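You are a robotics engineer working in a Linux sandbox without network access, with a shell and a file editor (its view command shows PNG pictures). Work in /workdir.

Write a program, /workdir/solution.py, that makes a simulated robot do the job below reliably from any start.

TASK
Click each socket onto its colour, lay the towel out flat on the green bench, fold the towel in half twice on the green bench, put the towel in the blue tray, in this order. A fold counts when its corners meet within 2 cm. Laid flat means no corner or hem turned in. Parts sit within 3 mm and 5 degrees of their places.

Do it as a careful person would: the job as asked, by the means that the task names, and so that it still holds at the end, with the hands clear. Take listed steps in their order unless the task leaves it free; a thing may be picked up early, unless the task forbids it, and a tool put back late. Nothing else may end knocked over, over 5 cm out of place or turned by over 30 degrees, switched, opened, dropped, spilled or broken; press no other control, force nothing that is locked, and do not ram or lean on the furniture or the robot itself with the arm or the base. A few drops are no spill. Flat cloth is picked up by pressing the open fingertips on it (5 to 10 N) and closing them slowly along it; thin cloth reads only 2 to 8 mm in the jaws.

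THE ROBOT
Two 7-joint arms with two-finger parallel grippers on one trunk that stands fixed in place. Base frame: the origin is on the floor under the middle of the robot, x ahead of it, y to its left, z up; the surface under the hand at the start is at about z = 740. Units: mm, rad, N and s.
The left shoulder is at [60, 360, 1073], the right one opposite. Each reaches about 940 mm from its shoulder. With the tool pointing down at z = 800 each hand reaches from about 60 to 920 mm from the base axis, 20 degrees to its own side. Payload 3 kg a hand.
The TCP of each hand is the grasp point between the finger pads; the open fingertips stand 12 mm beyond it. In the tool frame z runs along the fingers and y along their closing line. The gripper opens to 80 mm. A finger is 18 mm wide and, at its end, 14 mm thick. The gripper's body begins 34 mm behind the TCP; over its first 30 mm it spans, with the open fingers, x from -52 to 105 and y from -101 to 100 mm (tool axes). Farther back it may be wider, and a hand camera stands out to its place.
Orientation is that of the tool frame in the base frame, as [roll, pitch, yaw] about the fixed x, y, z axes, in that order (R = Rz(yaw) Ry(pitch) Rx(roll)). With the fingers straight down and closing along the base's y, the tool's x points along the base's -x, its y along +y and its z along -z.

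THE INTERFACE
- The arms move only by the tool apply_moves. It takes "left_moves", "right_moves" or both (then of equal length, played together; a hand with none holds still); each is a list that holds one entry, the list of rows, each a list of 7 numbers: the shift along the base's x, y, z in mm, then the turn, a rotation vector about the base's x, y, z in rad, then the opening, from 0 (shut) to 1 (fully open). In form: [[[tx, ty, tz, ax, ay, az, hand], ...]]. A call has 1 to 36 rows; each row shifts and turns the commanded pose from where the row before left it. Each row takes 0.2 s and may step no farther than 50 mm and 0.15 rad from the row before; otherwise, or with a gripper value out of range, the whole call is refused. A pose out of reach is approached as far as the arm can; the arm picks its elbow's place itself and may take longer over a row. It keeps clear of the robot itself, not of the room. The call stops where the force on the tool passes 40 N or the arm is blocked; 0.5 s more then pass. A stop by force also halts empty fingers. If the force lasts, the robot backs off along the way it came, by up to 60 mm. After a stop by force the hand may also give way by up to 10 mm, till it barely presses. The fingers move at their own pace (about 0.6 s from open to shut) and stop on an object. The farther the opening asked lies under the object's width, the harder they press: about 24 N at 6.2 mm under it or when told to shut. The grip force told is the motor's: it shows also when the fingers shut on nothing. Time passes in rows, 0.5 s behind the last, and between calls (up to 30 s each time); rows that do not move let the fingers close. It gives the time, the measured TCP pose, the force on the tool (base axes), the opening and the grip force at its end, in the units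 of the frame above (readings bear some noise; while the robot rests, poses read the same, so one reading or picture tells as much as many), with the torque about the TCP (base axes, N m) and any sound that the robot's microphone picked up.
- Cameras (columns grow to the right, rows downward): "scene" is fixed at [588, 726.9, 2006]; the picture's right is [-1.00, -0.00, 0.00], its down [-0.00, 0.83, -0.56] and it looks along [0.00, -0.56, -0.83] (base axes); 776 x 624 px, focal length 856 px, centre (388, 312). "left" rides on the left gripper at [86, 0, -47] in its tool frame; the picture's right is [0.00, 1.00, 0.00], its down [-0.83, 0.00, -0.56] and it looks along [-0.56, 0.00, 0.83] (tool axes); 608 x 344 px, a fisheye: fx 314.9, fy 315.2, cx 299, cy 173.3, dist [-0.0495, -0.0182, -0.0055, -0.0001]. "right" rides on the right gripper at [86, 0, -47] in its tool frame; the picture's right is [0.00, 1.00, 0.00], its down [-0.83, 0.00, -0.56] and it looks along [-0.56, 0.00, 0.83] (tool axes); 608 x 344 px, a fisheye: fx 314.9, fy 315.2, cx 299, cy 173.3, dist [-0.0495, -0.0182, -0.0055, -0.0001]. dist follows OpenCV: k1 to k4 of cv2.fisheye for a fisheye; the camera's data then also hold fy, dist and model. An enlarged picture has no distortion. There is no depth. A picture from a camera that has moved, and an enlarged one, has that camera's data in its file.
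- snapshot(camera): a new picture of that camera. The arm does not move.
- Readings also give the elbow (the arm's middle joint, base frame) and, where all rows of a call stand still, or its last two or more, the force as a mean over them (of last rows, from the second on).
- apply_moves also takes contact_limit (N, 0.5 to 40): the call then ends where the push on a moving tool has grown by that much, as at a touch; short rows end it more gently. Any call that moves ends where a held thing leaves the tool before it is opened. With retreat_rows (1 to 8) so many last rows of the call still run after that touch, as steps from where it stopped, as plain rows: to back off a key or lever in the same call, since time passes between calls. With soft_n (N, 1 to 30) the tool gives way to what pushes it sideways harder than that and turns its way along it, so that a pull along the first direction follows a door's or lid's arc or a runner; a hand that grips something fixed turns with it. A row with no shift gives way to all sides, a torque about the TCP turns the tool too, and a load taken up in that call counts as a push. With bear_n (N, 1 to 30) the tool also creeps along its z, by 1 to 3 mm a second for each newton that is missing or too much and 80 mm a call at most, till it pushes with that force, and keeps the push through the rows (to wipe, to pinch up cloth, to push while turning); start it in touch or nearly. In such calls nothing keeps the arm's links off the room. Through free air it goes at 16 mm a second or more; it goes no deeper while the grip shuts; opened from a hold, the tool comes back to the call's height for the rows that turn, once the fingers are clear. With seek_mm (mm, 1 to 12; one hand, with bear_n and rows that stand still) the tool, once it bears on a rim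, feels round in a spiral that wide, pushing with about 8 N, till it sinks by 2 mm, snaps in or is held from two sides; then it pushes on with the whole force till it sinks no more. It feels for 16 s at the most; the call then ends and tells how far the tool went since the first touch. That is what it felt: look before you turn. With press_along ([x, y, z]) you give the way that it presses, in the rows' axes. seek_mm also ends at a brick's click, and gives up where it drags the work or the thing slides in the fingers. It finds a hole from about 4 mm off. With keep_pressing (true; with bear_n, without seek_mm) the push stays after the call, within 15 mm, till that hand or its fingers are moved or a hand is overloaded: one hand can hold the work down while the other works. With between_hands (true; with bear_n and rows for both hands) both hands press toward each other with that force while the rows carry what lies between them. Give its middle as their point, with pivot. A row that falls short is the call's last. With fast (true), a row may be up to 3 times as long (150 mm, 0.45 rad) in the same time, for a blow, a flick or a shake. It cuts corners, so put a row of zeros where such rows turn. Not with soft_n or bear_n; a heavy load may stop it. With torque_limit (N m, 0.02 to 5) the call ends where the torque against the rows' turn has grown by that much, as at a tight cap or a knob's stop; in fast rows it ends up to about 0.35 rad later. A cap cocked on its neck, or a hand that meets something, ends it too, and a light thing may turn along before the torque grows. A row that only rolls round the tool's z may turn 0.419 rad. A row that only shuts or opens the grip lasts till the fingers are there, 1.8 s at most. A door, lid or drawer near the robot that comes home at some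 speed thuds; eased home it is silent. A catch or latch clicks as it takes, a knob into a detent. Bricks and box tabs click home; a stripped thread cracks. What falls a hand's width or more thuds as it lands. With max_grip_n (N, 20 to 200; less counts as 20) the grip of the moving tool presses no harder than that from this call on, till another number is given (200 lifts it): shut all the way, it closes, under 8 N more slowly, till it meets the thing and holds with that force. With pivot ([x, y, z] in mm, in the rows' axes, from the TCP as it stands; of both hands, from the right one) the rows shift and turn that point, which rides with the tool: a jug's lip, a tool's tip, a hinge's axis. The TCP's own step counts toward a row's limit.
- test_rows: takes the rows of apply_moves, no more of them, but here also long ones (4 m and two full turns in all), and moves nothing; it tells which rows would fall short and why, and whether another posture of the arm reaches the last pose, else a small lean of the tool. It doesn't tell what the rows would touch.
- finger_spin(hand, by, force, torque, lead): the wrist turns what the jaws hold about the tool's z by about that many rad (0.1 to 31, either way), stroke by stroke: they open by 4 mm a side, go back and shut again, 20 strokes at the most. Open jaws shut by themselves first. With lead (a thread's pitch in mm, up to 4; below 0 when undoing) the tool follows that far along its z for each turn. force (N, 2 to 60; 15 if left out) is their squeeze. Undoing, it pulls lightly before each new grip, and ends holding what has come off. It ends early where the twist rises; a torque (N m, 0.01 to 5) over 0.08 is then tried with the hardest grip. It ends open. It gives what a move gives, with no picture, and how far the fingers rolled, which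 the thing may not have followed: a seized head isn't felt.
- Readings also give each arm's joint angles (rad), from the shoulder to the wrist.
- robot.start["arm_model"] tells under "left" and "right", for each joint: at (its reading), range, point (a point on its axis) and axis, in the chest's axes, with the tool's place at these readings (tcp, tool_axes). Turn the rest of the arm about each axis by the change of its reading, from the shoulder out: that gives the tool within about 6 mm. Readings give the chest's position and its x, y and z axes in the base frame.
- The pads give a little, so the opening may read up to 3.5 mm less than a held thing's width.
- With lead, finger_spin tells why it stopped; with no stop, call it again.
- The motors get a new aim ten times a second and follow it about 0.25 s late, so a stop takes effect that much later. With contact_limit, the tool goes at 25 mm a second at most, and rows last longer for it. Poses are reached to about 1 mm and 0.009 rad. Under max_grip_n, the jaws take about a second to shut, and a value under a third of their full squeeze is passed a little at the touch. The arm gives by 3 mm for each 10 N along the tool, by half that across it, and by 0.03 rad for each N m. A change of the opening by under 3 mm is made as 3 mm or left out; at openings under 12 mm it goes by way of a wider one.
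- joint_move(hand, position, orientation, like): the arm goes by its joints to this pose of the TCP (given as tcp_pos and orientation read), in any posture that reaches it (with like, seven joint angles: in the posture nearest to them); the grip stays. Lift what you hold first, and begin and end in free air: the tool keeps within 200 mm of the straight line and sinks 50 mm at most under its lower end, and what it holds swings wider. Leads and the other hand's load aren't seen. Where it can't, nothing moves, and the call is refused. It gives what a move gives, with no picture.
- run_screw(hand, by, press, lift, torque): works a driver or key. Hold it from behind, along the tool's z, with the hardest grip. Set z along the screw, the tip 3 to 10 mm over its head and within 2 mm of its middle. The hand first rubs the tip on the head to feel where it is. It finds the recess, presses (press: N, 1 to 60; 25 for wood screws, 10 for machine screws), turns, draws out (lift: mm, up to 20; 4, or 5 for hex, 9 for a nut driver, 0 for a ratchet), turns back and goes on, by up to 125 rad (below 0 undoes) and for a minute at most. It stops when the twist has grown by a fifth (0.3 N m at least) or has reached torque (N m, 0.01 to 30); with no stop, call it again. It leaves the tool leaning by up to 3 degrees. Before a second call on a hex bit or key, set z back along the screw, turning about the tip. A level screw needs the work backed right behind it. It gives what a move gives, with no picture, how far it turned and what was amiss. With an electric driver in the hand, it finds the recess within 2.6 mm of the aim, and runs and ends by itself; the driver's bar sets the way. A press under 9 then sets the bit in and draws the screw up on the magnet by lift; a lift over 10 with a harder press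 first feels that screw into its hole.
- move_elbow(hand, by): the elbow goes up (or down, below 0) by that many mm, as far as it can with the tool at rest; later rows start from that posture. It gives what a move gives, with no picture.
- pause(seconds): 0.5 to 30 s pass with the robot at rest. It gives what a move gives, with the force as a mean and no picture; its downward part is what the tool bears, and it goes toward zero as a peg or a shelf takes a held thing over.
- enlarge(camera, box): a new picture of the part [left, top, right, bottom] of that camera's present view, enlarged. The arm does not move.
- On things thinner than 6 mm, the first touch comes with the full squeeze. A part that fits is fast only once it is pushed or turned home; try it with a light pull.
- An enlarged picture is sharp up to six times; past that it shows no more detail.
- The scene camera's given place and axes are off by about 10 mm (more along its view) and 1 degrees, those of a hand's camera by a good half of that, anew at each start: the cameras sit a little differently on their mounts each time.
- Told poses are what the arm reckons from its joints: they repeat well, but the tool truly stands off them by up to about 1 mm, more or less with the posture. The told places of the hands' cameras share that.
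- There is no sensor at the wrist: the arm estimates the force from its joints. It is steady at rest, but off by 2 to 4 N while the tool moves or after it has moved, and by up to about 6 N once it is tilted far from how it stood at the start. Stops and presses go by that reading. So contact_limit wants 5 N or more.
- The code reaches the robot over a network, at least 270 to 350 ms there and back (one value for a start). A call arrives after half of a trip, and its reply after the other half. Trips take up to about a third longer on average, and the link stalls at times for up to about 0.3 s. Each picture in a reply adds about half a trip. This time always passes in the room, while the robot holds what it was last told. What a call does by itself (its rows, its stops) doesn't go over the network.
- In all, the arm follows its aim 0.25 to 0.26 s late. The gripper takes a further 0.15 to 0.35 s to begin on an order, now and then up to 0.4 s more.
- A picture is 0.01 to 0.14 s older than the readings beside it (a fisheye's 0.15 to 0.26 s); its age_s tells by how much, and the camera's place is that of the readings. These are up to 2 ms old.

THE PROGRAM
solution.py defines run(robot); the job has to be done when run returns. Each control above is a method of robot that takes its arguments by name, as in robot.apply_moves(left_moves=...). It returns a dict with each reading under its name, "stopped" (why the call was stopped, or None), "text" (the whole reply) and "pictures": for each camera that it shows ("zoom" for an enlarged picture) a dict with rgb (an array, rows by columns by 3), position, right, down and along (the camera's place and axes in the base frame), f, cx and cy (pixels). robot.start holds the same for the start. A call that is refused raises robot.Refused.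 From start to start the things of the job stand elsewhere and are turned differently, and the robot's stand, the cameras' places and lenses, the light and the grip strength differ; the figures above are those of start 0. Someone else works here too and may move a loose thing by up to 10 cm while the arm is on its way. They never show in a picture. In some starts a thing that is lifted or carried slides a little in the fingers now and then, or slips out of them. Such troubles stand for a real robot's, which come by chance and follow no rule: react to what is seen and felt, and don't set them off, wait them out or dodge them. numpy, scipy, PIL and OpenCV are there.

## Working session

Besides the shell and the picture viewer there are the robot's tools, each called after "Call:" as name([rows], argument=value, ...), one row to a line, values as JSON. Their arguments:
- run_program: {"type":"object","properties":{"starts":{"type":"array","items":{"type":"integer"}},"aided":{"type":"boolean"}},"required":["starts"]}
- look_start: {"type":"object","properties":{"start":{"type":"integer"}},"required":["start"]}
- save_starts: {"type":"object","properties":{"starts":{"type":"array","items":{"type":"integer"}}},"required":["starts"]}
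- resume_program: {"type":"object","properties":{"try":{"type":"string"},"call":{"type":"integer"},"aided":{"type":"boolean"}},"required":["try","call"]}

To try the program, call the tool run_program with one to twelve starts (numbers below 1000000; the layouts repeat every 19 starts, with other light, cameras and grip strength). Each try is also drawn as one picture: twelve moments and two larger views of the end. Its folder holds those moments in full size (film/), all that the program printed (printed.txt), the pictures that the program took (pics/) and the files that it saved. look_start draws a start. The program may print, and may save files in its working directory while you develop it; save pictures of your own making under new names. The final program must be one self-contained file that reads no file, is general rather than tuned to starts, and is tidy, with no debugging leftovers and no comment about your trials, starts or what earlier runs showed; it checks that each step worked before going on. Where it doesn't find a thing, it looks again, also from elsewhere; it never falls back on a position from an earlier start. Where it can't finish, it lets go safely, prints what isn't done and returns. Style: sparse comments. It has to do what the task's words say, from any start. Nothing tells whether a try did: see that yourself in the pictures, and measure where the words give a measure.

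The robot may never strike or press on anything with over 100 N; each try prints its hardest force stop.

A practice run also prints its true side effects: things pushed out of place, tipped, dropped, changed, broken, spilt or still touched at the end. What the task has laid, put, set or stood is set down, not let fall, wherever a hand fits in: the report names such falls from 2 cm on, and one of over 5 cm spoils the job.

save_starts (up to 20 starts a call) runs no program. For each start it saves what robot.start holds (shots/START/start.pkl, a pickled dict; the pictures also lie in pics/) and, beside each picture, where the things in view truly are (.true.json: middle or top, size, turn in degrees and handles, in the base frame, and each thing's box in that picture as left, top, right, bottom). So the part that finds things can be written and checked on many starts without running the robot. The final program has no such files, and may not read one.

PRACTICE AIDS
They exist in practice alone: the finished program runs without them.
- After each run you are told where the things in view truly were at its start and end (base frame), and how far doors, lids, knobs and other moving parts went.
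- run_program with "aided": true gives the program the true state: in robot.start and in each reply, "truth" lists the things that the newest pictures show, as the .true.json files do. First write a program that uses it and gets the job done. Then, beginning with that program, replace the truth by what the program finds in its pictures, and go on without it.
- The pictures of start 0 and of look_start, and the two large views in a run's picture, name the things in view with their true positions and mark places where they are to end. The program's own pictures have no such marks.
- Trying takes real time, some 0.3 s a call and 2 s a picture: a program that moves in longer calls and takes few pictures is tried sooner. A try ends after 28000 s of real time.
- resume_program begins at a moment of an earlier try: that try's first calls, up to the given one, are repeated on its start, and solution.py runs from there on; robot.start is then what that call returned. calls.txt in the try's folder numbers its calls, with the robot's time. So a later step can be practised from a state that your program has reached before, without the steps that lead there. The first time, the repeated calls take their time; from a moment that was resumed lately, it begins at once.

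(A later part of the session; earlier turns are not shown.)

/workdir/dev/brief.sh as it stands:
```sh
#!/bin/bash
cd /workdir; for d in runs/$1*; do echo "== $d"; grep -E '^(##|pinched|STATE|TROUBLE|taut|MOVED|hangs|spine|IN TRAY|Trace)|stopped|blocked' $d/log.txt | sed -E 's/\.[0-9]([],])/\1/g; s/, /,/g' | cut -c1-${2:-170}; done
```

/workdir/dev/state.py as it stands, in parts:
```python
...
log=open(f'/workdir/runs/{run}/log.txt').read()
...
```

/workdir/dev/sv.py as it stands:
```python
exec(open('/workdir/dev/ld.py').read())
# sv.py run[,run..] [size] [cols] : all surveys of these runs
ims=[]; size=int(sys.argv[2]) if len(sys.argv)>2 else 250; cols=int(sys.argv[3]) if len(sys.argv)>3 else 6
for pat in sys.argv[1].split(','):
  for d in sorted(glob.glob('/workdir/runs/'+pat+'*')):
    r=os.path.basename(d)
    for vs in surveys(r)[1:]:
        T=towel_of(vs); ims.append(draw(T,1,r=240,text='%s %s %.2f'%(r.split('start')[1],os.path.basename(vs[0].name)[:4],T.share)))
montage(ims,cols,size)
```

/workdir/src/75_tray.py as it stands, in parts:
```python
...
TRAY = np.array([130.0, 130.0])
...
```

View /workdir/dev/v.png

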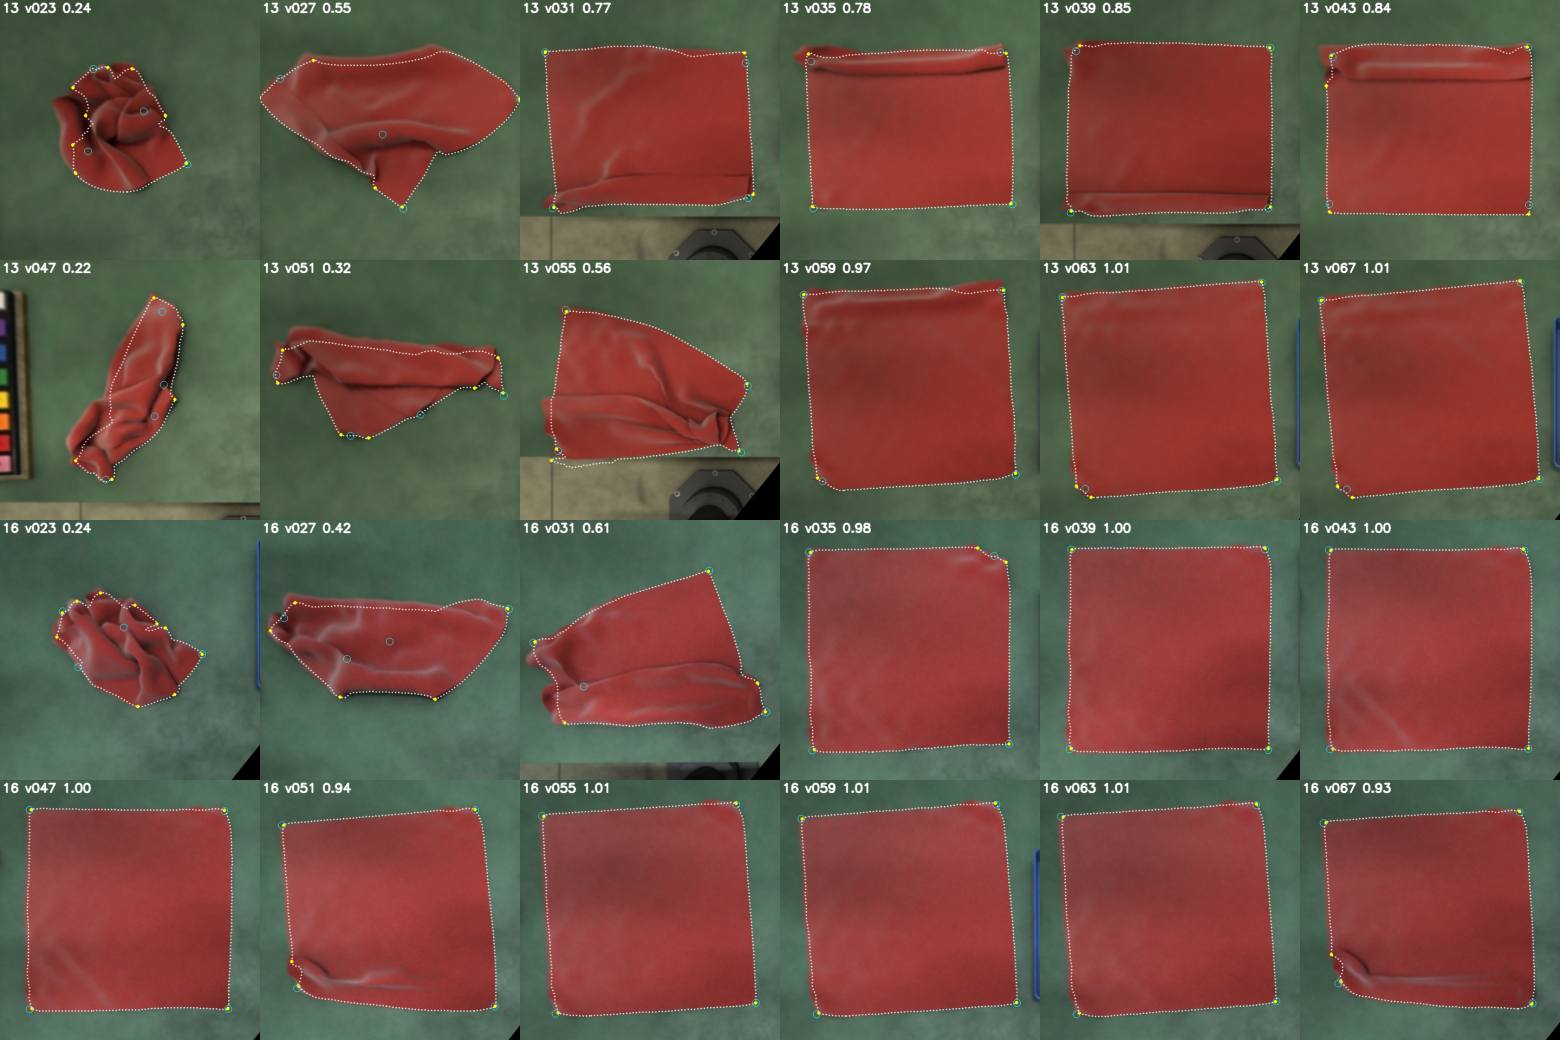

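```bash
cd /workdir; sed -i "s/|stopped|blocked' \$d\/log.txt/|blocked' \$d\/log.txt/" dev/brief.sh; for s in 4 1 7 9; do dev/brief.sh 034_start$s/ 130 | sed 's/(13 13 -0.79 44)/tip/; s/(15 15 1.57 40)/x15/' | grep -v '^taut' | cut -c1-125; done; python3 dev/sv.py 034_start4,034_start1/,034_start7,034_start9 195 8
```

```text
== runs/034_start4/calls.txt
== runs/034_start4/film
== runs/034_start4/film.png
== runs/034_start4/log.txt
== runs/034_start4/pics
== runs/034_start4/printed.txt
== runs/034_start4/solution.py
== runs/034_start4/v001_find_rail.pkl
== runs/034_start4/v002_find_rail.pkl
== runs/034_start4/v003_views_of.pkl
== runs/034_start4/v004_views_of.pkl
== runs/034_start4/v005_views_of.pkl
== runs/034_start4/v006_views_of.pkl
== runs/034_start4/v007_views_of.pkl
== runs/034_start4/v008_views_of.pkl
== runs/034_start4/v009_views_of.pkl
== runs/034_start4/v010_views_of.pkl
== runs/034_start4/v011_views_of.pkl
== runs/034_start4/v012_views_of.pkl
== runs/034_start4/v013_views_of.pkl
== runs/034_start4/v014_views_of.pkl
== runs/034_start4/v015_views_of.pkl
== runs/034_start4/v016_views_of.pkl
== runs/034_start4/v017_views_round.pkl
== runs/034_start4/v018_views_round.pkl
== runs/034_start4/v019_views_round.pkl
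== runs/034_start4/v020_views_round.pkl
== runs/034_start4/v021_overlook.pkl
== runs/034_start4/v022_overlook.pkl
== runs/034_start4/v023_overlook.pkl
== runs/034_start4/v024_views_round.pkl
== runs/034_start4/v025_views_round.pkl
== runs/034_start4/v026_views_round.pkl
== runs/034_start4/v027_views_round.pkl
== runs/034_start4/v028_views_round.pkl
== runs/034_start4/v029_views_round.pkl
== runs/034_start4/v030_views_round.pkl
== runs/034_start4/v031_views_round.pkl
== runs/034_start4/v032_views_round.pkl
== runs/034_start4/v033_views_round.pkl
== runs/034_start4/v034_views_round.pkl
== runs/034_start4/v035_views_round.pkl
== runs/034_start4/v036_views_round.pkl
== runs/034_start4/v037_views_round.pkl
== runs/034_start4/v038_views_round.pkl
== runs/034_start4/v039_views_round.pkl
== runs/034_start4/v040_views_round.pkl
== runs/034_start4/v041_views_round.pkl
== runs/034_start4/v042_views_round.pkl
== runs/034_start4/v043_views_round.pkl
== runs/034_start4/v044_views_round.pkl
== runs/034_start4/v045_views_round.pkl
== runs/034_start4/v046_views_round.pkl
== runs/034_start4/v047_views_round.pkl
== runs/034_start4/v048_views_round.pkl
== runs/034_start4/v049_views_round.pkl
== runs/034_start4/v050_views_round.pkl
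== runs/034_start4/v051_views_round.pkl
== runs/034_start4/v052_views_round.pkl
== runs/034_start4/v053_views_round.pkl
== runs/034_start4/v054_views_round.pkl
== runs/034_start4/v055_views_round.pkl
== runs/034_start4/v056_views_round.pkl
== runs/034_start4/v057_views_round.pkl
== runs/034_start4/v058_views_round.pkl
== runs/034_start4/v059_views_round.pkl
== runs/034_start4/v060_views_round.pkl
== runs/034_start4/v061_views_round.pkl
== runs/034_start4/v062_views_round.pkl
== runs/034_start4/v063_views_round.pkl
== runs/034_start4/v064_views_round.pkl
== runs/034_start4/v065_views_round.pkl
== runs/034_start4/v066_views_round.pkl
== runs/034_start4/v067_views_round.pkl
== runs/034_start4/v068_views_round.pkl
== runs/034_start4/v069_views_round.pkl
== runs/034_start4/v070_views_round.pkl
== runs/034_start4/v071_views_round.pkl
== runs/034_start4/v072_overlook.pkl
== runs/034_start4/v073_overlook.pkl
== runs/034_start1/calls.txt
== runs/034_start1/film
== runs/034_start1/film.png
== runs/034_start1/log.txt
== runs/034_start1/pics
== runs/034_start1/printed.txt
== runs/034_start1/solution.py
== runs/034_start1/v001_find_rail.pkl
== runs/034_start1/v002_find_rail.pkl
== runs/034_start1/v003_views_of.pkl
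== runs/034_start1/v004_views_of.pkl
== runs/034_start1/v005_views_of.pkl
== runs/034_start1/v006_views_of.pkl
== runs/034_start1/v007_views_of.pkl
== runs/034_start1/v008_views_of.pkl
== runs/034_start1/v009_views_of.pkl
== runs/034_start1/v010_views_of.pkl
== runs/034_start1/v011_views_of.pkl
== runs/034_start1/v012_views_of.pkl
== runs/034_start1/v013_views_of.pkl
== runs/034_start1/v014_views_of.pkl
== runs/034_start1/v015_views_of.pkl
== runs/034_start1/v016_views_of.pkl
== runs/034_start1/v017_views_round.pkl
== runs/034_start1/v018_views_round.pkl
== runs/034_start1/v019_views_round.pkl
== runs/034_start1/v020_views_round.pkl
== runs/034_start1/v021_overlook.pkl
== runs/034_start1/v022_overlook.pkl
== runs/034_start1/v023_views_round.pkl
== runs/034_start1/v024_views_round.pkl
== runs/034_start1/v025_views_round.pkl
== runs/034_start1/v026_views_round.pkl
== runs/034_start1/v027_views_round.pkl
== runs/034_start1/v028_views_round.pkl
== runs/034_start1/v029_views_round.pkl
== runs/034_start1/v030_views_round.pkl
== runs/034_start1/v031_views_round.pkl
== runs/034_start1/v032_views_round.pkl
== runs/034_start1/v033_views_round.pkl
== runs/034_start1/v034_views_round.pkl
== runs/034_start1/v035_views_round.pkl
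== runs/034_start1/v036_views_round.pkl
== runs/034_start1/v037_views_round.pkl
== runs/034_start1/v038_views_round.pkl
== runs/034_start1/v039_views_round.pkl
== runs/034_start1/v040_views_round.pkl
== runs/034_start1/v041_views_round.pkl
== runs/034_start1/v042_views_round.pkl
== runs/034_start1/v043_views_round.pkl
== runs/034_start1/v044_views_round.pkl
== runs/034_start1/v045_views_round.pkl
== runs/034_start1/v046_views_round.pkl
== runs/034_start1/v047_views_round.pkl
== runs/034_start1/v048_views_round.pkl
== runs/034_start1/v049_views_round.pkl
== runs/034_start1/v050_views_round.pkl
== runs/034_start1/v051_views_round.pkl
== runs/034_start1/v052_views_round.pkl
== runs/034_start1/v053_views_round.pkl
== runs/034_start1/v054_views_round.pkl
== runs/034_start1/v055_views_round.pkl
== runs/034_start1/v056_views_round.pkl
== runs/034_start1/v057_views_round.pkl
== runs/034_start1/v058_views_round.pkl
== runs/034_start1/v059_views_round.pkl
== runs/034_start1/v060_views_round.pkl
== runs/034_start1/v061_views_round.pkl
== runs/034_start1/v062_views_round.pkl
== runs/034_start1/v063_views_round.pkl
== runs/034_start1/v064_views_round.pkl
== runs/034_start1/v065_views_round.pkl
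== runs/034_start1/v066_views_round.pkl
== runs/034_start1/v067_views_round.pkl
== runs/034_start1/v068_views_round.pkl
== runs/034_start1/v069_views_round.pkl
== runs/034_start1/v070_views_round.pkl
== runs/034_start1/v071_overlook.pkl
== runs/034_start1/v072_overlook.pkl
== runs/034_start7/calls.txt
== runs/034_start7/film
== runs/034_start7/film.png
== runs/034_start7/log.txt
== runs/034_start7/pics
== runs/034_start7/printed.txt
== runs/034_start7/solution.py
== runs/034_start7/v001_find_rail.pkl
== runs/034_start7/v002_find_rail.pkl
== runs/034_start7/v003_views_of.pkl
== runs/034_start7/v004_views_of.pkl
== runs/034_start7/v005_views_of.pkl
== runs/034_start7/v006_views_of.pkl
== runs/034_start7/v007_views_of.pkl
== runs/034_start7/v008_views_of.pkl
== runs/034_start7/v009_views_of.pkl
== runs/034_start7/v010_views_of.pkl
== runs/034_start7/v011_views_of.pkl
== runs/034_start7/v012_views_of.pkl
== runs/034_start7/v013_views_of.pkl
== runs/034_start7/v014_views_of.pkl
== runs/034_start7/v015_views_of.pkl
== runs/034_start7/v016_views_of.pkl
== runs/034_start7/v017_views_round.pkl
== runs/034_start7/v018_views_round.pkl
== runs/034_start7/v019_views_round.pkl
== runs/034_start7/v020_views_round.pkl
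== runs/034_start7/v021_overlook.pkl
== runs/034_start7/v022_overlook.pkl
== runs/034_start7/v023_views_round.pkl
== runs/034_start7/v024_views_round.pkl
== runs/034_start7/v025_views_round.pkl
== runs/034_start7/v026_views_round.pkl
== runs/034_start7/v027_views_round.pkl
== runs/034_start7/v028_views_round.pkl
== runs/034_start7/v029_views_round.pkl
== runs/034_start7/v030_views_round.pkl
== runs/034_start7/v031_views_round.pkl
== runs/034_start7/v032_views_round.pkl
== runs/034_start7/v033_views_round.pkl
== runs/034_start7/v034_views_round.pkl
== runs/034_start7/v035_views_round.pkl
== runs/034_start7/v036_views_round.pkl
== runs/034_start7/v037_views_round.pkl
== runs/034_start7/v038_views_round.pkl
== runs/034_start7/v039_views_round.pkl
== runs/034_start7/v040_views_round.pkl
== runs/034_start7/v041_views_round.pkl
== runs/034_start7/v042_views_round.pkl
== runs/034_start7/v043_views_round.pkl
== runs/034_start7/v044_views_round.pkl
== runs/034_start7/v045_views_round.pkl
== runs/034_start7/v046_views_round.pkl
== runs/034_start7/v047_views_round.pkl
== runs/034_start7/v048_views_round.pkl
== runs/034_start7/v049_views_round.pkl
== runs/034_start7/v050_views_round.pkl
== runs/034_start7/v051_views_round.pkl
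== runs/034_start7/v052_views_round.pkl
== runs/034_start7/v053_views_round.pkl
== runs/034_start7/v054_views_round.pkl
== runs/034_start7/v055_views_round.pkl
== runs/034_start7/v056_views_round.pkl
== runs/034_start7/v057_views_round.pkl
== runs/034_start7/v058_views_round.pkl
== runs/034_start7/v059_views_round.pkl
== runs/034_start7/v060_views_round.pkl
== runs/034_start7/v061_views_round.pkl
== runs/034_start7/v062_views_round.pkl
== runs/034_start7/v063_views_round.pkl
== runs/034_start7/v064_views_round.pkl
== runs/034_start7/v065_views_round.pkl
== runs/034_start7/v066_views_round.pkl
== runs/034_start7/v067_views_round.pkl
== runs/034_start7/v068_views_round.pkl
== runs/034_start7/v069_views_round.pkl
== runs/034_start7/v070_views_round.pkl
== runs/034_start7/v071_overlook.pkl
== runs/034_start7/v072_overlook.pkl
== runs/034_start9/calls.txt
== runs/034_start9/film
== runs/034_start9/film.png
== runs/034_start9/log.txt
== runs/034_start9/pics
== runs/034_start9/printed.txt
== runs/034_start9/solution.py
== runs/034_start9/v001_find_rail.pkl
== runs/034_start9/v002_find_rail.pkl
== runs/034_start9/v003_views_of.pkl
== runs/034_start9/v004_views_of.pkl
== runs/034_start9/v005_views_of.pkl
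== runs/034_start9/v006_views_of.pkl
== runs/034_start9/v007_views_of.pkl
== runs/034_start9/v008_views_of.pkl
== runs/034_start9/v009_views_of.pkl
== runs/034_start9/v010_views_of.pkl
== runs/034_start9/v011_views_of.pkl
== runs/034_start9/v012_views_of.pkl
== runs/034_start9/v013_views_of.pkl
== runs/034_start9/v014_views_of.pkl
== runs/034_start9/v015_views_of.pkl
== runs/034_start9/v016_views_of.pkl
== runs/034_start9/v017_views_round.pkl
== runs/034_start9/v018_views_round.pkl
== runs/034_start9/v019_views_round.pkl
== runs/034_start9/v020_views_round.pkl
== runs/034_start9/v021_overlook.pkl
== runs/034_start9/v022_overlook.pkl
== runs/034_start9/v023_views_round.pkl
== runs/034_start9/v024_views_round.pkl
== runs/034_start9/v025_views_round.pkl
== runs/034_start9/v026_views_round.pkl
== runs/034_start9/v027_views_round.pkl
== runs/034_start9/v028_views_round.pkl
== runs/034_start9/v029_views_round.pkl
== runs/034_start9/v030_views_round.pkl
== runs/034_start9/v031_views_round.pkl
== runs/034_start9/v032_views_round.pkl
== runs/034_start9/v033_views_round.pkl
== runs/034_start9/v034_views_round.pkl
== runs/034_start9/v035_views_round.pkl
== runs/034_start9/v036_views_round.pkl
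== runs/034_start9/v037_views_round.pkl
== runs/034_start9/v038_views_round.pkl
== runs/034_start9/v039_views_round.pkl
== runs/034_start9/v040_views_round.pkl
== runs/034_start9/v041_views_round.pkl
== runs/034_start9/v042_views_round.pkl
== runs/034_start9/v043_views_round.pkl
== runs/034_start9/v044_views_round.pkl
== runs/034_start9/v045_views_round.pkl
== runs/034_start9/v046_views_round.pkl
== runs/034_start9/v047_views_round.pkl
== runs/034_start9/v048_views_round.pkl
== runs/034_start9/v049_views_round.pkl
== runs/034_start9/v050_views_round.pkl
== runs/034_start9/v051_views_round.pkl
== runs/034_start9/v052_views_round.pkl
== runs/034_start9/v053_views_round.pkl
== runs/034_start9/v054_views_round.pkl
== runs/034_start9/v055_views_round.pkl
== runs/034_start9/v056_views_round.pkl
== runs/034_start9/v057_views_round.pkl
== runs/034_start9/v058_views_round.pkl
== runs/034_start9/v059_views_round.pkl
== runs/034_start9/v060_views_round.pkl
== runs/034_start9/v061_views_round.pkl
== runs/034_start9/v062_views_round.pkl
== runs/034_start9/v063_views_round.pkl
== runs/034_start9/v064_views_round.pkl
== runs/034_start9/v065_views_round.pkl
== runs/034_start9/v066_views_round.pkl
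== runs/034_start9/v067_views_round.pkl
== runs/034_start9/v068_views_round.pkl
== runs/034_start9/v069_views_round.pkl
== runs/034_start9/v070_views_round.pkl
== runs/034_start9/v071_overlook.pkl
== runs/034_start9/v072_overlook.pklgrep: runs/034_start4/calls.txt/log.txt: Not a directory
grep: runs/034_start4/film/log.txt: No such file or directory
grep: runs/034_start4/film.png/log.txt: Not a directory
grep: runs/034_start4/log.txt/log.txt: Not a directory
grep: runs/034_start4/pics/log.txt: No such file or directory
grep: runs/034_start4/printed.txt/log.txt: Not a directory
grep: runs/034_start4/solution.py/log.txt: Not a directory
grep: runs/034_start4/v001_find_rail.pkl/log.txt: Not a directory
grep: runs/034_start4/v002_find_rail.pkl/log.txt: Not a directory
grep: runs/034_start4/v003_views_of.pkl/log.txt: Not a directory
grep: runs/034_start4/v004_views_of.pkl/log.txt: Not a directory
grep: runs/034_start4/v005_views_of.pkl/log.txt: Not a directory
grep: runs/034_start4/v006_views_of.pkl/log.txt: Not a directory
grep: runs/034_start4/v007_views_of.pkl/log.txt: Not a directory
grep: runs/034_start4/v008_views_of.pkl/log.txt: Not a directory
grep: runs/034_start4/v009_views_of.pkl/log.txt: Not a directory
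grep: runs/034_start4/v010_views_of.pkl/log.txt: Not a directory
grep: runs/034_start4/v011_views_of.pkl/log.txt: Not a directory
grep: runs/034_start4/v012_views_of.pkl/log.txt: Not a directory
grep: runs/034_start4/v013_views_of.pkl/log.txt: Not a directory
grep: runs/034_start4/v014_views_of.pkl/log.txt: Not a directory
grep: runs/034_start4/v015_views_of.pkl/log.txt: Not a directory
grep: runs/034_start4/v016_views_of.pkl/log.txt: Not a directory
grep: runs/034_start4/v017_views_round.pkl/log.txt: Not a directory
grep: runs/034_start4/v018_views_round.pkl/log.txt: Not a directory
grep: runs/034_start4/v019_views_round.pkl/log.txt: Not a directory
grep: runs/034_start4/v020_views_round.pkl/log.txt: Not a directory
grep: runs/034_start4/v021_overlook.pkl/log.txt: Not a directory
grep: runs/034_start4/v022_overlook.pkl/log.txt: Not a directory
grep: runs/034_start4/v023_overlook.pkl/log.txt: Not a directory
grep: runs/034_start4/v024_views_round.pkl/log.txt: Not a directory
grep: runs/034_start4/v025_views_round.pkl/log.txt: Not a directory
grep: runs/034_start4/v026_views_round.pkl/log.txt: Not a directory
grep: runs/034_start4/v027_views_round.pkl/log.txt: Not a directory
grep: runs/034_start4/v028_views_round.pkl/log.txt: Not a directory
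grep: runs/034_start4/v029_views_round.pkl/log.txt: Not a directory
grep: runs/034_start4/v030_views_round.pkl/log.txt: Not a directory
grep: runs/034_start4/v031_views_round.pkl/log.txt: Not a directory
grep: runs/034_start4/v032_views_round.pkl/log.txt: Not a directory
grep: runs/034_start4/v033_views_round.pkl/log.txt: Not a directory
grep: runs/034_start4/v034_views_round.pkl/log.txt: Not a directory
grep: runs/034_start4/v035_views_round.pkl/log.txt: Not a directory
grep: runs/034_start4/v036_views_round.pkl/log.txt: Not a directory
grep: runs/034_start4/v037_views_round.pkl/log.txt: Not a directory
grep: runs/034_start4/v038_views_round.pkl/log.txt: Not a directory
grep: runs/034_start4/v039_views_round.pkl/log.txt: Not a directory
grep: runs/034_start4/v040_views_round.pkl/log.txt: Not a directory
grep: runs/034_start4/v041_views_round.pkl/log.txt: Not a directory
grep: runs/034_start4/v042_views_round.pkl/log.txt: Not a directory
grep: runs/034_start4/v043_views_round.pkl/log.txt: Not a directory
grep: runs/034_start4/v044_views_round.pkl/log.txt: Not a directory
grep: runs/034_start4/v045_views_round.pkl/log.txt: Not a directory
grep: runs/034_start4/v046_views_round.pkl/log.txt: Not a directory
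grep: runs/034_start4/v047_views_round.pkl/log.txt: Not a directory
grep: runs/034_start4/v048_views_round.pkl/log.txt: Not a directory
grep: runs/034_start4/v049_views_round.pkl/log.txt: Not a directory
grep: runs/034_start4/v050_views_round.pkl/log.txt: Not a directory
grep: runs/034_start4/v051_views_round.pkl/log.txt: Not a directory
grep: runs/034_start4/v052_views_round.pkl/log.txt: Not a directory
grep: runs/034_start4/v053_views_round.pkl/log.txt: Not a directory
grep: runs/034_start4/v054_views_round.pkl/log.txt: Not a directory
grep: runs/034_start4/v055_views_round.pkl/log.txt: Not a directory
grep: runs/034_start4/v056_views_round.pkl/log.txt: Not a directory
grep: runs/034_start4/v057_views_round.pkl/log.txt: Not a directory
grep: runs/034_start4/v058_views_round.pkl/log.txt: Not a directory
grep: runs/034_start4/v059_views_round.pkl/log.txt: Not a directory
grep: runs/034_start4/v060_views_round.pkl/log.txt: Not a directory
grep: runs/034_start4/v061_views_round.pkl/log.txt: Not a directory
grep: runs/034_start4/v062_views_round.pkl/log.txt: Not a directory
grep: runs/034_start4/v063_views_round.pkl/log.txt: Not a directory
grep: runs/034_start4/v064_views_round.pkl/log.txt: Not a directory
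grep: runs/034_start4/v065_views_round.pkl/log.txt: Not a directory
grep: runs/034_start4/v066_views_round.pkl/log.txt: Not a directory
grep: runs/034_start4/v067_views_round.pkl/log.txt: Not a directory
grep: runs/034_start4/v068_views_round.pkl/log.txt: Not a directory
grep: runs/034_start4/v069_views_round.pkl/log.txt: Not a directory
grep: runs/034_start4/v070_views_round.pkl/log.txt: Not a directory
grep: runs/034_start4/v071_views_round.pkl/log.txt: Not a directory
grep: runs/034_start4/v072_overlook.pkl/log.txt: Not a directory
grep: runs/034_start4/v073_overlook.pkl/log.txt: Not a directory
grep: runs/034_start1/calls.txt/log.txt: Not a directory
grep: runs/034_start1/film/log.txt: No such file or directory
grep: runs/034_start1/film.png/log.txt: Not a directory
grep: runs/034_start1/log.txt/log.txt: Not a directory
grep: runs/034_start1/pics/log.txt: No such file or directory
grep: runs/034_start1/printed.txt/log.txt: Not a directory
grep: runs/034_start1/solution.py/log.txt: Not a directory
grep: runs/034_start1/v001_find_rail.pkl/log.txt: Not a directory
grep: runs/034_start1/v002_find_rail.pkl/log.txt: Not a directory
grep: runs/034_start1/v003_views_of.pkl/log.txt: Not a directory
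grep: runs/034_start1/v004_views_of.pkl/log.txt: Not a directory
grep: runs/034_start1/v005_views_of.pkl/log.txt: Not a directory
grep: runs/034_start1/v006_views_of.pkl/log.txt: Not a directory
grep: runs/034_start1/v007_views_of.pkl/log.txt: Not a directory
grep: runs/034_start1/v008_views_of.pkl/log.txt: Not a directory
grep: runs/034_start1/v009_views_of.pkl/log.txt: Not a directory
grep: runs/034_start1/v010_views_of.pkl/log.txt: Not a directory
grep: runs/034_start1/v011_views_of.pkl/log.txt: Not a directory
grep: runs/034_start1/v012_views_of.pkl/log.txt: Not a directory
grep: runs/034_start1/v013_views_of.pkl/log.txt: Not a directory
grep: runs/034_start1/v014_views_of.pkl/log.txt: Not a directory
grep: runs/034_start1/v015_views_of.pkl/log.txt: Not a directory
grep: runs/034_start1/v016_views_of.pkl/log.txt: Not a directory
grep: runs/034_start1/v017_views_round.pkl/log.txt: Not a directory
grep: runs/034_start1/v018_views_round.pkl/log.txt: Not a directory
grep: runs/034_start1/v019_views_round.pkl/log.txt: Not a directory
grep: runs/034_start1/v020_views_round.pkl/log.txt: Not a directory
grep: runs/034_start1/v021_overlook.pkl/log.txt: Not a directory
grep: runs/034_start1/v022_overlook.pkl/log.txt: Not a directory
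grep: runs/034_start1/v023_views_round.pkl/log.txt: Not a directory
grep: runs/034_start1/v024_views_round.pkl/log.txt: Not a directory
grep: runs/034_start1/v025_views_round.pkl/log.txt: Not a directory
grep: runs/034_start1/v026_views_round.pkl/log.txt: Not a directory
grep: runs/034_start1/v027_views_round.pkl/log.txt: Not a directory
grep: runs/034_start1/v028_views_round.pkl/log.txt: Not a directory
grep: runs/034_start1/v029_views_round.pkl/log.txt: Not a directory
grep: runs/034_start1/v030_views_round.pkl/log.txt: Not a directory
grep: runs/034_start1/v031_views_round.pkl/log.txt: Not a directory
grep: runs/034_start1/v032_views_round.pkl/log.txt: Not a directory
grep: runs/034_start1/v033_views_round.pkl/log.txt: Not a directory
grep: runs/034_start1/v034_views_round.pkl/log.txt: Not a directory
grep: runs/034_start1/v035_views_round.pkl/log.txt: Not a directory
grep: runs/034_start1/v036_views_round.pkl/log.txt: Not a directory
grep: runs/034_start1/v037_views_round.pkl/log.txt: Not a directory
grep: runs/034_start1/v038_views_round.pkl/log.txt: Not a directory
grep: runs/034_start1/v039_views_round.pkl/log.txt: Not a directory
grep: runs/034_start1/v040_views_round.pkl/log.txt: Not a directory
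grep: runs/034_start1/v041_views_round.pkl/log.txt: Not a directory
grep: runs/034_start1/v042_views_round.pkl/log.txt: Not a directory
grep: runs/034_start1/v043_views_round.pkl/log.txt: Not a directory
grep: runs/034_start1/v044_views_round.pkl/log.txt: Not a directory
grep: runs/034_start1/v045_views_round.pkl/log.txt: Not a directory
grep: runs/034_start1/v046_views_round.pkl/log.txt: Not a directory
grep: runs/034_start1/v047_views_round.pkl/log.txt: Not a directory
grep: runs/034_start1/v048_views_round.pkl/log.txt: Not a directory
grep: runs/034_start1/v049_views_round.pkl/log.txt: Not a directory
< truncated lines 137-185 >
...34_start7/v019_views_round.pkl/log.txt: Not a directory
grep: runs/034_start7/v020_views_round.pkl/log.txt: Not a directory
grep: runs/034_start7/v021_overlook.pkl/log.txt: Not a directory
grep: runs/034_start7/v022_overlook.pkl/log.txt: Not a directory
grep: runs/034_start7/v023_views_round.pkl/log.txt: Not a directory
grep: runs/034_start7/v024_views_round.pkl/log.txt: Not a directory
grep: runs/034_start7/v025_views_round.pkl/log.txt: Not a directory
grep: runs/034_start7/v026_views_round.pkl/log.txt: Not a directory
grep: runs/034_start7/v027_views_round.pkl/log.txt: Not a directory
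grep: runs/034_start7/v028_views_round.pkl/log.txt: Not a directory
grep: runs/034_start7/v029_views_round.pkl/log.txt: Not a directory
grep: runs/034_start7/v030_views_round.pkl/log.txt: Not a directory
grep: runs/034_start7/v031_views_round.pkl/log.txt: Not a directory
grep: runs/034_start7/v032_views_round.pkl/log.txt: Not a directory
grep: runs/034_start7/v033_views_round.pkl/log.txt: Not a directory
grep: runs/034_start7/v034_views_round.pkl/log.txt: Not a directory
grep: runs/034_start7/v035_views_round.pkl/log.txt: Not a directory
grep: runs/034_start7/v036_views_round.pkl/log.txt: Not a directory
grep: runs/034_start7/v037_views_round.pkl/log.txt: Not a directory
grep: runs/034_start7/v038_views_round.pkl/log.txt: Not a directory
grep: runs/034_start7/v039_views_round.pkl/log.txt: Not a directory
grep: runs/034_start7/v040_views_round.pkl/log.txt: Not a directory
grep: runs/034_start7/v041_views_round.pkl/log.txt: Not a directory
grep: runs/034_start7/v042_views_round.pkl/log.txt: Not a directory
grep: runs/034_start7/v043_views_round.pkl/log.txt: Not a directory
grep: runs/034_start7/v044_views_round.pkl/log.txt: Not a directory
grep: runs/034_start7/v045_views_round.pkl/log.txt: Not a directory
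grep: runs/034_start7/v046_views_round.pkl/log.txt: Not a directory
grep: runs/034_start7/v047_views_round.pkl/log.txt: Not a directory
grep: runs/034_start7/v048_views_round.pkl/log.txt: Not a directory
grep: runs/034_start7/v049_views_round.pkl/log.txt: Not a directory
grep: runs/034_start7/v050_views_round.pkl/log.txt: Not a directory
grep: runs/034_start7/v051_views_round.pkl/log.txt: Not a directory
grep: runs/034_start7/v052_views_round.pkl/log.txt: Not a directory
grep: runs/034_start7/v053_views_round.pkl/log.txt: Not a directory
grep: runs/034_start7/v054_views_round.pkl/log.txt: Not a directory
grep: runs/034_start7/v055_views_round.pkl/log.txt: Not a directory
grep: runs/034_start7/v056_views_round.pkl/log.txt: Not a directory
grep: runs/034_start7/v057_views_round.pkl/log.txt: Not a directory
grep: runs/034_start7/v058_views_round.pkl/log.txt: Not a directory
grep: runs/034_start7/v059_views_round.pkl/log.txt: Not a directory
grep: runs/034_start7/v060_views_round.pkl/log.txt: Not a directory
grep: runs/034_start7/v061_views_round.pkl/log.txt: Not a directory
grep: runs/034_start7/v062_views_round.pkl/log.txt: Not a directory
grep: runs/034_start7/v063_views_round.pkl/log.txt: Not a directory
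grep: runs/034_start7/v064_views_round.pkl/log.txt: Not a directory
grep: runs/034_start7/v065_views_round.pkl/log.txt: Not a directory
grep: runs/034_start7/v066_views_round.pkl/log.txt: Not a directory
grep: runs/034_start7/v067_views_round.pkl/log.txt: Not a directory
grep: runs/034_start7/v068_views_round.pkl/log.txt: Not a directory
grep: runs/034_start7/v069_views_round.pkl/log.txt: Not a directory
grep: runs/034_start7/v070_views_round.pkl/log.txt: Not a directory
grep: runs/034_start7/v071_overlook.pkl/log.txt: Not a directory
grep: runs/034_start7/v072_overlook.pkl/log.txt: Not a directory
grep: runs/034_start9/calls.txt/log.txt: Not a directory
grep: runs/034_start9/film/log.txt: No such file or directory
grep: runs/034_start9/film.png/log.txt: Not a directory
grep: runs/034_start9/log.txt/log.txt: Not a directory
grep: runs/034_start9/pics/log.txt: No such file or directory
grep: runs/034_start9/printed.txt/log.txt: Not a directory
grep: runs/034_start9/solution.py/log.txt: Not a directory
grep: runs/034_start9/v001_find_rail.pkl/log.txt: Not a directory
grep: runs/034_start9/v002_find_rail.pkl/log.txt: Not a directory
grep: runs/034_start9/v003_views_of.pkl/log.txt: Not a directory
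grep: runs/034_start9/v004_views_of.pkl/log.txt: Not a directory
grep: runs/034_start9/v005_views_of.pkl/log.txt: Not a directory
grep: runs/034_start9/v006_views_of.pkl/log.txt: Not a directory
grep: runs/034_start9/v007_views_of.pkl/log.txt: Not a directory
grep: runs/034_start9/v008_views_of.pkl/log.txt: Not a directory
grep: runs/034_start9/v009_views_of.pkl/log.txt: Not a directory
grep: runs/034_start9/v010_views_of.pkl/log.txt: Not a directory
grep: runs/034_start9/v011_views_of.pkl/log.txt: Not a directory
grep: runs/034_start9/v012_views_of.pkl/log.txt: Not a directory
grep: runs/034_start9/v013_views_of.pkl/log.txt: Not a directory
grep: runs/034_start9/v014_views_of.pkl/log.txt: Not a directory
grep: runs/034_start9/v015_views_of.pkl/log.txt: Not a directory
grep: runs/034_start9/v016_views_of.pkl/log.txt: Not a directory
grep: runs/034_start9/v017_views_round.pkl/log.txt: Not a directory
grep: runs/034_start9/v018_views_round.pkl/log.txt: Not a directory
grep: runs/034_start9/v019_views_round.pkl/log.txt: Not a directory
grep: runs/034_start9/v020_views_round.pkl/log.txt: Not a directory
grep: runs/034_start9/v021_overlook.pkl/log.txt: Not a directory
grep: runs/034_start9/v022_overlook.pkl/log.txt: Not a directory
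grep: runs/034_start9/v023_views_round.pkl/log.txt: Not a directory
grep: runs/034_start9/v024_views_round.pkl/log.txt: Not a directory
grep: runs/034_start9/v025_views_round.pkl/log.txt: Not a directory
grep: runs/034_start9/v026_views_round.pkl/log.txt: Not a directory
grep: runs/034_start9/v027_views_round.pkl/log.txt: Not a directory
grep: runs/034_start9/v028_views_round.pkl/log.txt: Not a directory
grep: runs/034_start9/v029_views_round.pkl/log.txt: Not a directory
grep: runs/034_start9/v030_views_round.pkl/log.txt: Not a directory
grep: runs/034_start9/v031_views_round.pkl/log.txt: Not a directory
grep: runs/034_start9/v032_views_round.pkl/log.txt: Not a directory
grep: runs/034_start9/v033_views_round.pkl/log.txt: Not a directory
grep: runs/034_start9/v034_views_round.pkl/log.txt: Not a directory
grep: runs/034_start9/v035_views_round.pkl/log.txt: Not a directory
grep: runs/034_start9/v036_views_round.pkl/log.txt: Not a directory
grep: runs/034_start9/v037_views_round.pkl/log.txt: Not a directory
grep: runs/034_start9/v038_views_round.pkl/log.txt: Not a directory
grep: runs/034_start9/v039_views_round.pkl/log.txt: Not a directory
grep: runs/034_start9/v040_views_round.pkl/log.txt: Not a directory
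grep: runs/034_start9/v041_views_round.pkl/log.txt: Not a directory
grep: runs/034_start9/v042_views_round.pkl/log.txt: Not a directory
grep: runs/034_start9/v043_views_round.pkl/log.txt: Not a directory
grep: runs/034_start9/v044_views_round.pkl/log.txt: Not a directory
grep: runs/034_start9/v045_views_round.pkl/log.txt: Not a directory
grep: runs/034_start9/v046_views_round.pkl/log.txt: Not a directory
grep: runs/034_start9/v047_views_round.pkl/log.txt: Not a directory
grep: runs/034_start9/v048_views_round.pkl/log.txt: Not a directory
grep: runs/034_start9/v049_views_round.pkl/log.txt: Not a directory
grep: runs/034_start9/v050_views_round.pkl/log.txt: Not a directory
grep: runs/034_start9/v051_views_round.pkl/log.txt: Not a directory
grep: runs/034_start9/v052_views_round.pkl/log.txt: Not a directory
grep: runs/034_start9/v053_views_round.pkl/log.txt: Not a directory
grep: runs/034_start9/v054_views_round.pkl/log.txt: Not a directory
grep: runs/034_start9/v055_views_round.pkl/log.txt: Not a directory
grep: runs/034_start9/v056_views_round.pkl/log.txt: Not a directory
grep: runs/034_start9/v057_views_round.pkl/log.txt: Not a directory
grep: runs/034_start9/v058_views_round.pkl/log.txt: Not a directory
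grep: runs/034_start9/v059_views_round.pkl/log.txt: Not a directory
grep: runs/034_start9/v060_views_round.pkl/log.txt: Not a directory
grep: runs/034_start9/v061_views_round.pkl/log.txt: Not a directory
grep: runs/034_start9/v062_views_round.pkl/log.txt: Not a directory
grep: runs/034_start9/v063_views_round.pkl/log.txt: Not a directory
grep: runs/034_start9/v064_views_round.pkl/log.txt: Not a directory
grep: runs/034_start9/v065_views_round.pkl/log.txt: Not a directory
grep: runs/034_start9/v066_views_round.pkl/log.txt: Not a directory
grep: runs/034_start9/v067_views_round.pkl/log.txt: Not a directory
grep: runs/034_start9/v068_views_round.pkl/log.txt: Not a directory
grep: runs/034_start9/v069_views_round.pkl/log.txt: Not a directory
grep: runs/034_start9/v070_views_round.pkl/log.txt: Not a directory
grep: runs/034_start9/v071_overlook.pkl/log.txt: Not a directory
grep: runs/034_start9/v072_overlook.pkl/log.txt: Not a directory
```

View /workdir/dev/v.png

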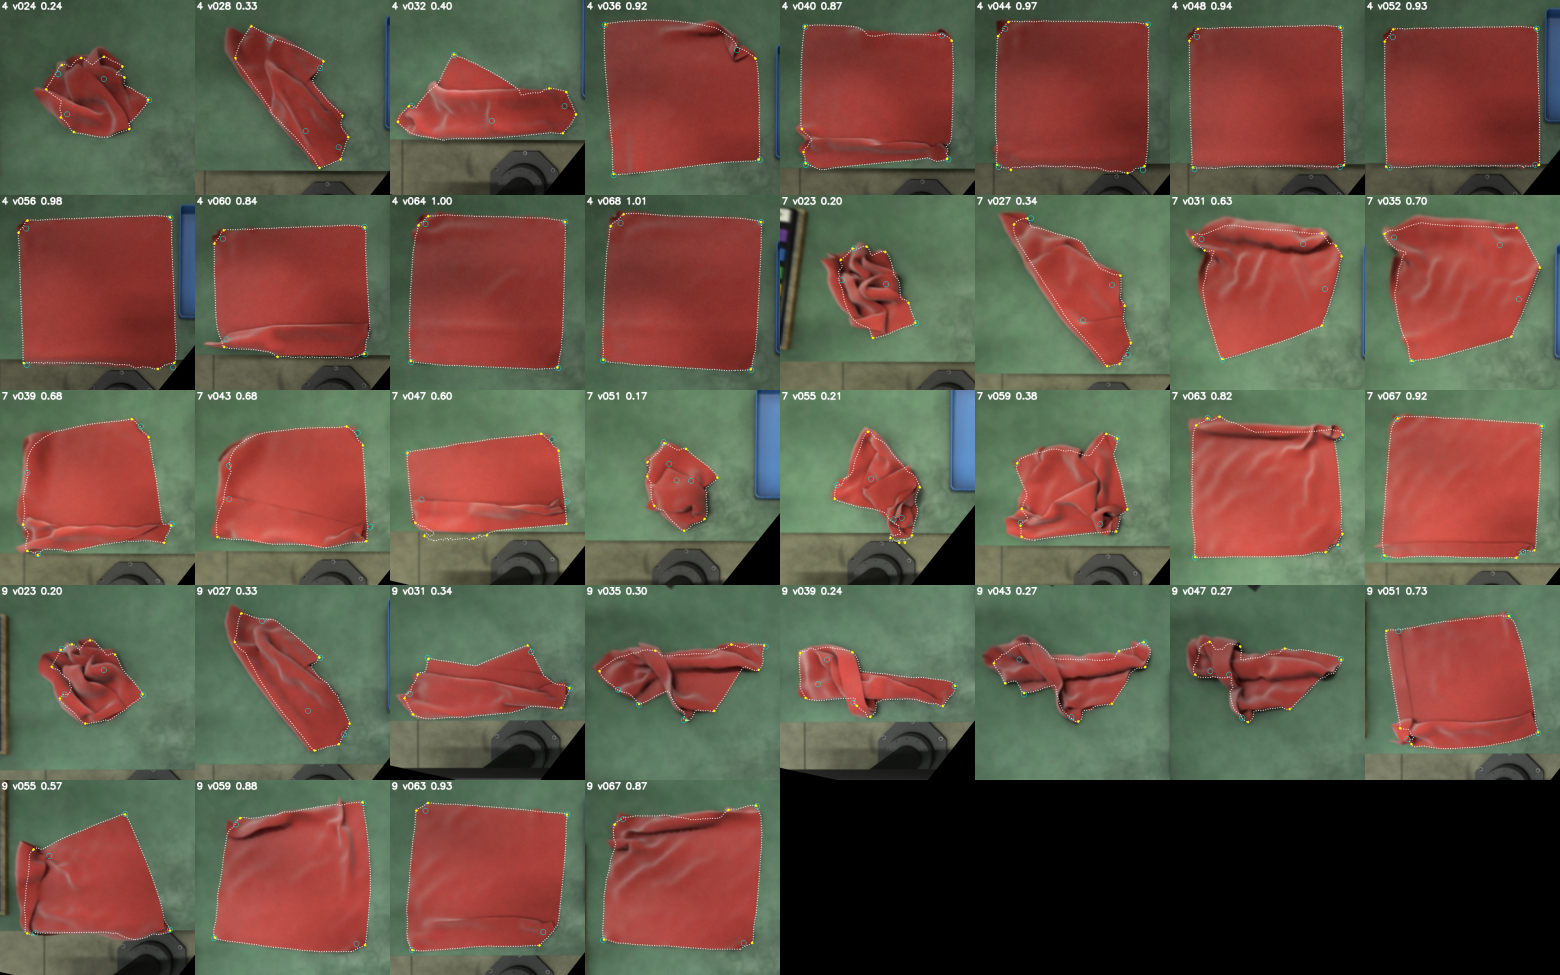

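```bash
cd /workdir; cat > dev/brief.sh <<'E'
#!/bin/bash
cd /workdir; for d in runs/$1; do [ -f $d/log.txt ] || continue; echo "== $d"; grep -E '^(##|pinched|STATE|TROUBLE|taut|MOVED|hangs|spine|IN TRAY|Trace|[A-Z][A-Z]+ )|blocked' $d/log.txt | sed -E 's/\.[0-9]([],])/\1/g; s/, /,/g' | cut -c1-${2:-150}; done
E
cat dev/state.py; grep -nE '^(board|rail|bench|tray|spotted)' runs/034_start4/log.txt | cut -c1-150; grep -B2 -A1 '^STATE' runs/034_start4/log.txt | tail -9 | cut -c1-150;  grep -B2 -A1 '^STATE' runs/034_start16/log.txt | sed -n 30,35p | cut -c1-150
```

```text
# state.py run -> prints a restore() for resumed experiments
import sys,re,glob,pickle,numpy as np
sys.path.insert(0,'/workdir/dev'); from layouts import things
run=sys.argv[1]; s=int(run.split('start')[1]); d=things(s%19)
m={}
for f in sorted(glob.glob(f'/workdir/runs/{run}/v*_survey.pkl')):
    x=pickle.load(open(f,'rb')); m[x['camera']]=x['mount'].tolist()
log=open(f'/workdir/runs/{run}/log.txt').read()
b=[float(x) for x in re.search(r'^bench (\S+) (\S+) (\S+)',log,re.M).groups()]
tr=re.findall(r'^tray (\S+) (\S+)',log,re.M)
r=d['socket rail']; bd=d['socket board']
print(f'''
def restore(robot):
    robot.start=dict(robot.start); robot.start['pictures']={{c:robot._r.snapshot(camera=c)['pictures'][c] for c in ('scene',)+HANDS}}
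    arms=Arms(robot); arms.mounts.update({{k:np.array(v) for k,v in {m}.items()}})
    job=TowelJob(arms,Rail(np.array({r['centre'][:2]}+[766.]),rot([0,0,np.radians({r['yaw']}+90)])),Rectangle({bd['centre'][:2]},np.radians({bd['yaw']}+90),(170,90)))
    job.near_edge,job.right_edge,job.left_limit={b}; job.set_middle()
    job.tray=Rectangle({tr[-1][0]},np.radians({tr[-1][1]}),TRAY); job.tray_home=Rectangle({tr[0][0]},np.radians({tr[0][1]}),TRAY)
    return arms,job
''')
4:spotted [572.0,231.0,766.0] 6.38
5:board [566.0,288.0] 3.00 0.64
36:rail [570.6,243.3,764.7] [-0.1,-0.4,57.3] 3325
37:rail [570.6,243.3,765.9] [-0.0,-0.4,57.3] 3173 [5.0,2.5,-5.3,0.5,0.6,0.1] [1.05,0.23,-3.47,0.45,-0.67,0.03]
46:bench 354.00 189.23
50:tray [613.0,-366.8] -7.00 0.90
53:tray [613.0,-366.8] -7.00 0.92
63:tray [586.0,-455.8] -1.00 0.94
335:tray [586.0,-455.8] -1.00 0.93
345:tray [616.0,-369.8] -7.00 0.83
  #239 v066_views_round left
  #240 v067_views_round right
STATE 1.00 open 0.97 z [1, 5, 1, 16] d [360, 362, 342, 344, 513, 482] [377.7,372.3,372.6,367.4] [9.4,11.5,7.3,25.8] [7.6,8.1,18.7,16.9]
faults [13.1,11.2,28.7,30.2] [1.83,1.49,3.15,1.81] [0.05,1.0]
--
  #255 v070_views_round left
  #256 v071_views_round right
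STATE 1.01 open 0.99 z [1, 4, 1, 15] d [364, 365, 341, 346, 517, 483] [377.4,376.8,379.6,368.3] [7.4,11.7,7.3,26.9] [8.4,8.2,18.5,19.6]
faults [11.6,4.6,29.8,12.1] [1.11,1.48,2.36,1.93] [1.0,-0.04]
--
  #161 v049_views_round left
  #162 v050_views_round right
STATE 1.00 open 0.99 z [1, 1, 1, 11] d [368, 367, 365, 360, 519, 513] [371.8,365.3,374.9,374.3] [9.3,2.3,12.8,3.9] [6.5,9.5,6.6,5.7]
## spread (13 13 -0.79 44) -1 (([321.6,104.2] 0.59 1:5) ([322.0,-256.6] 0.88 2:0))
--
```

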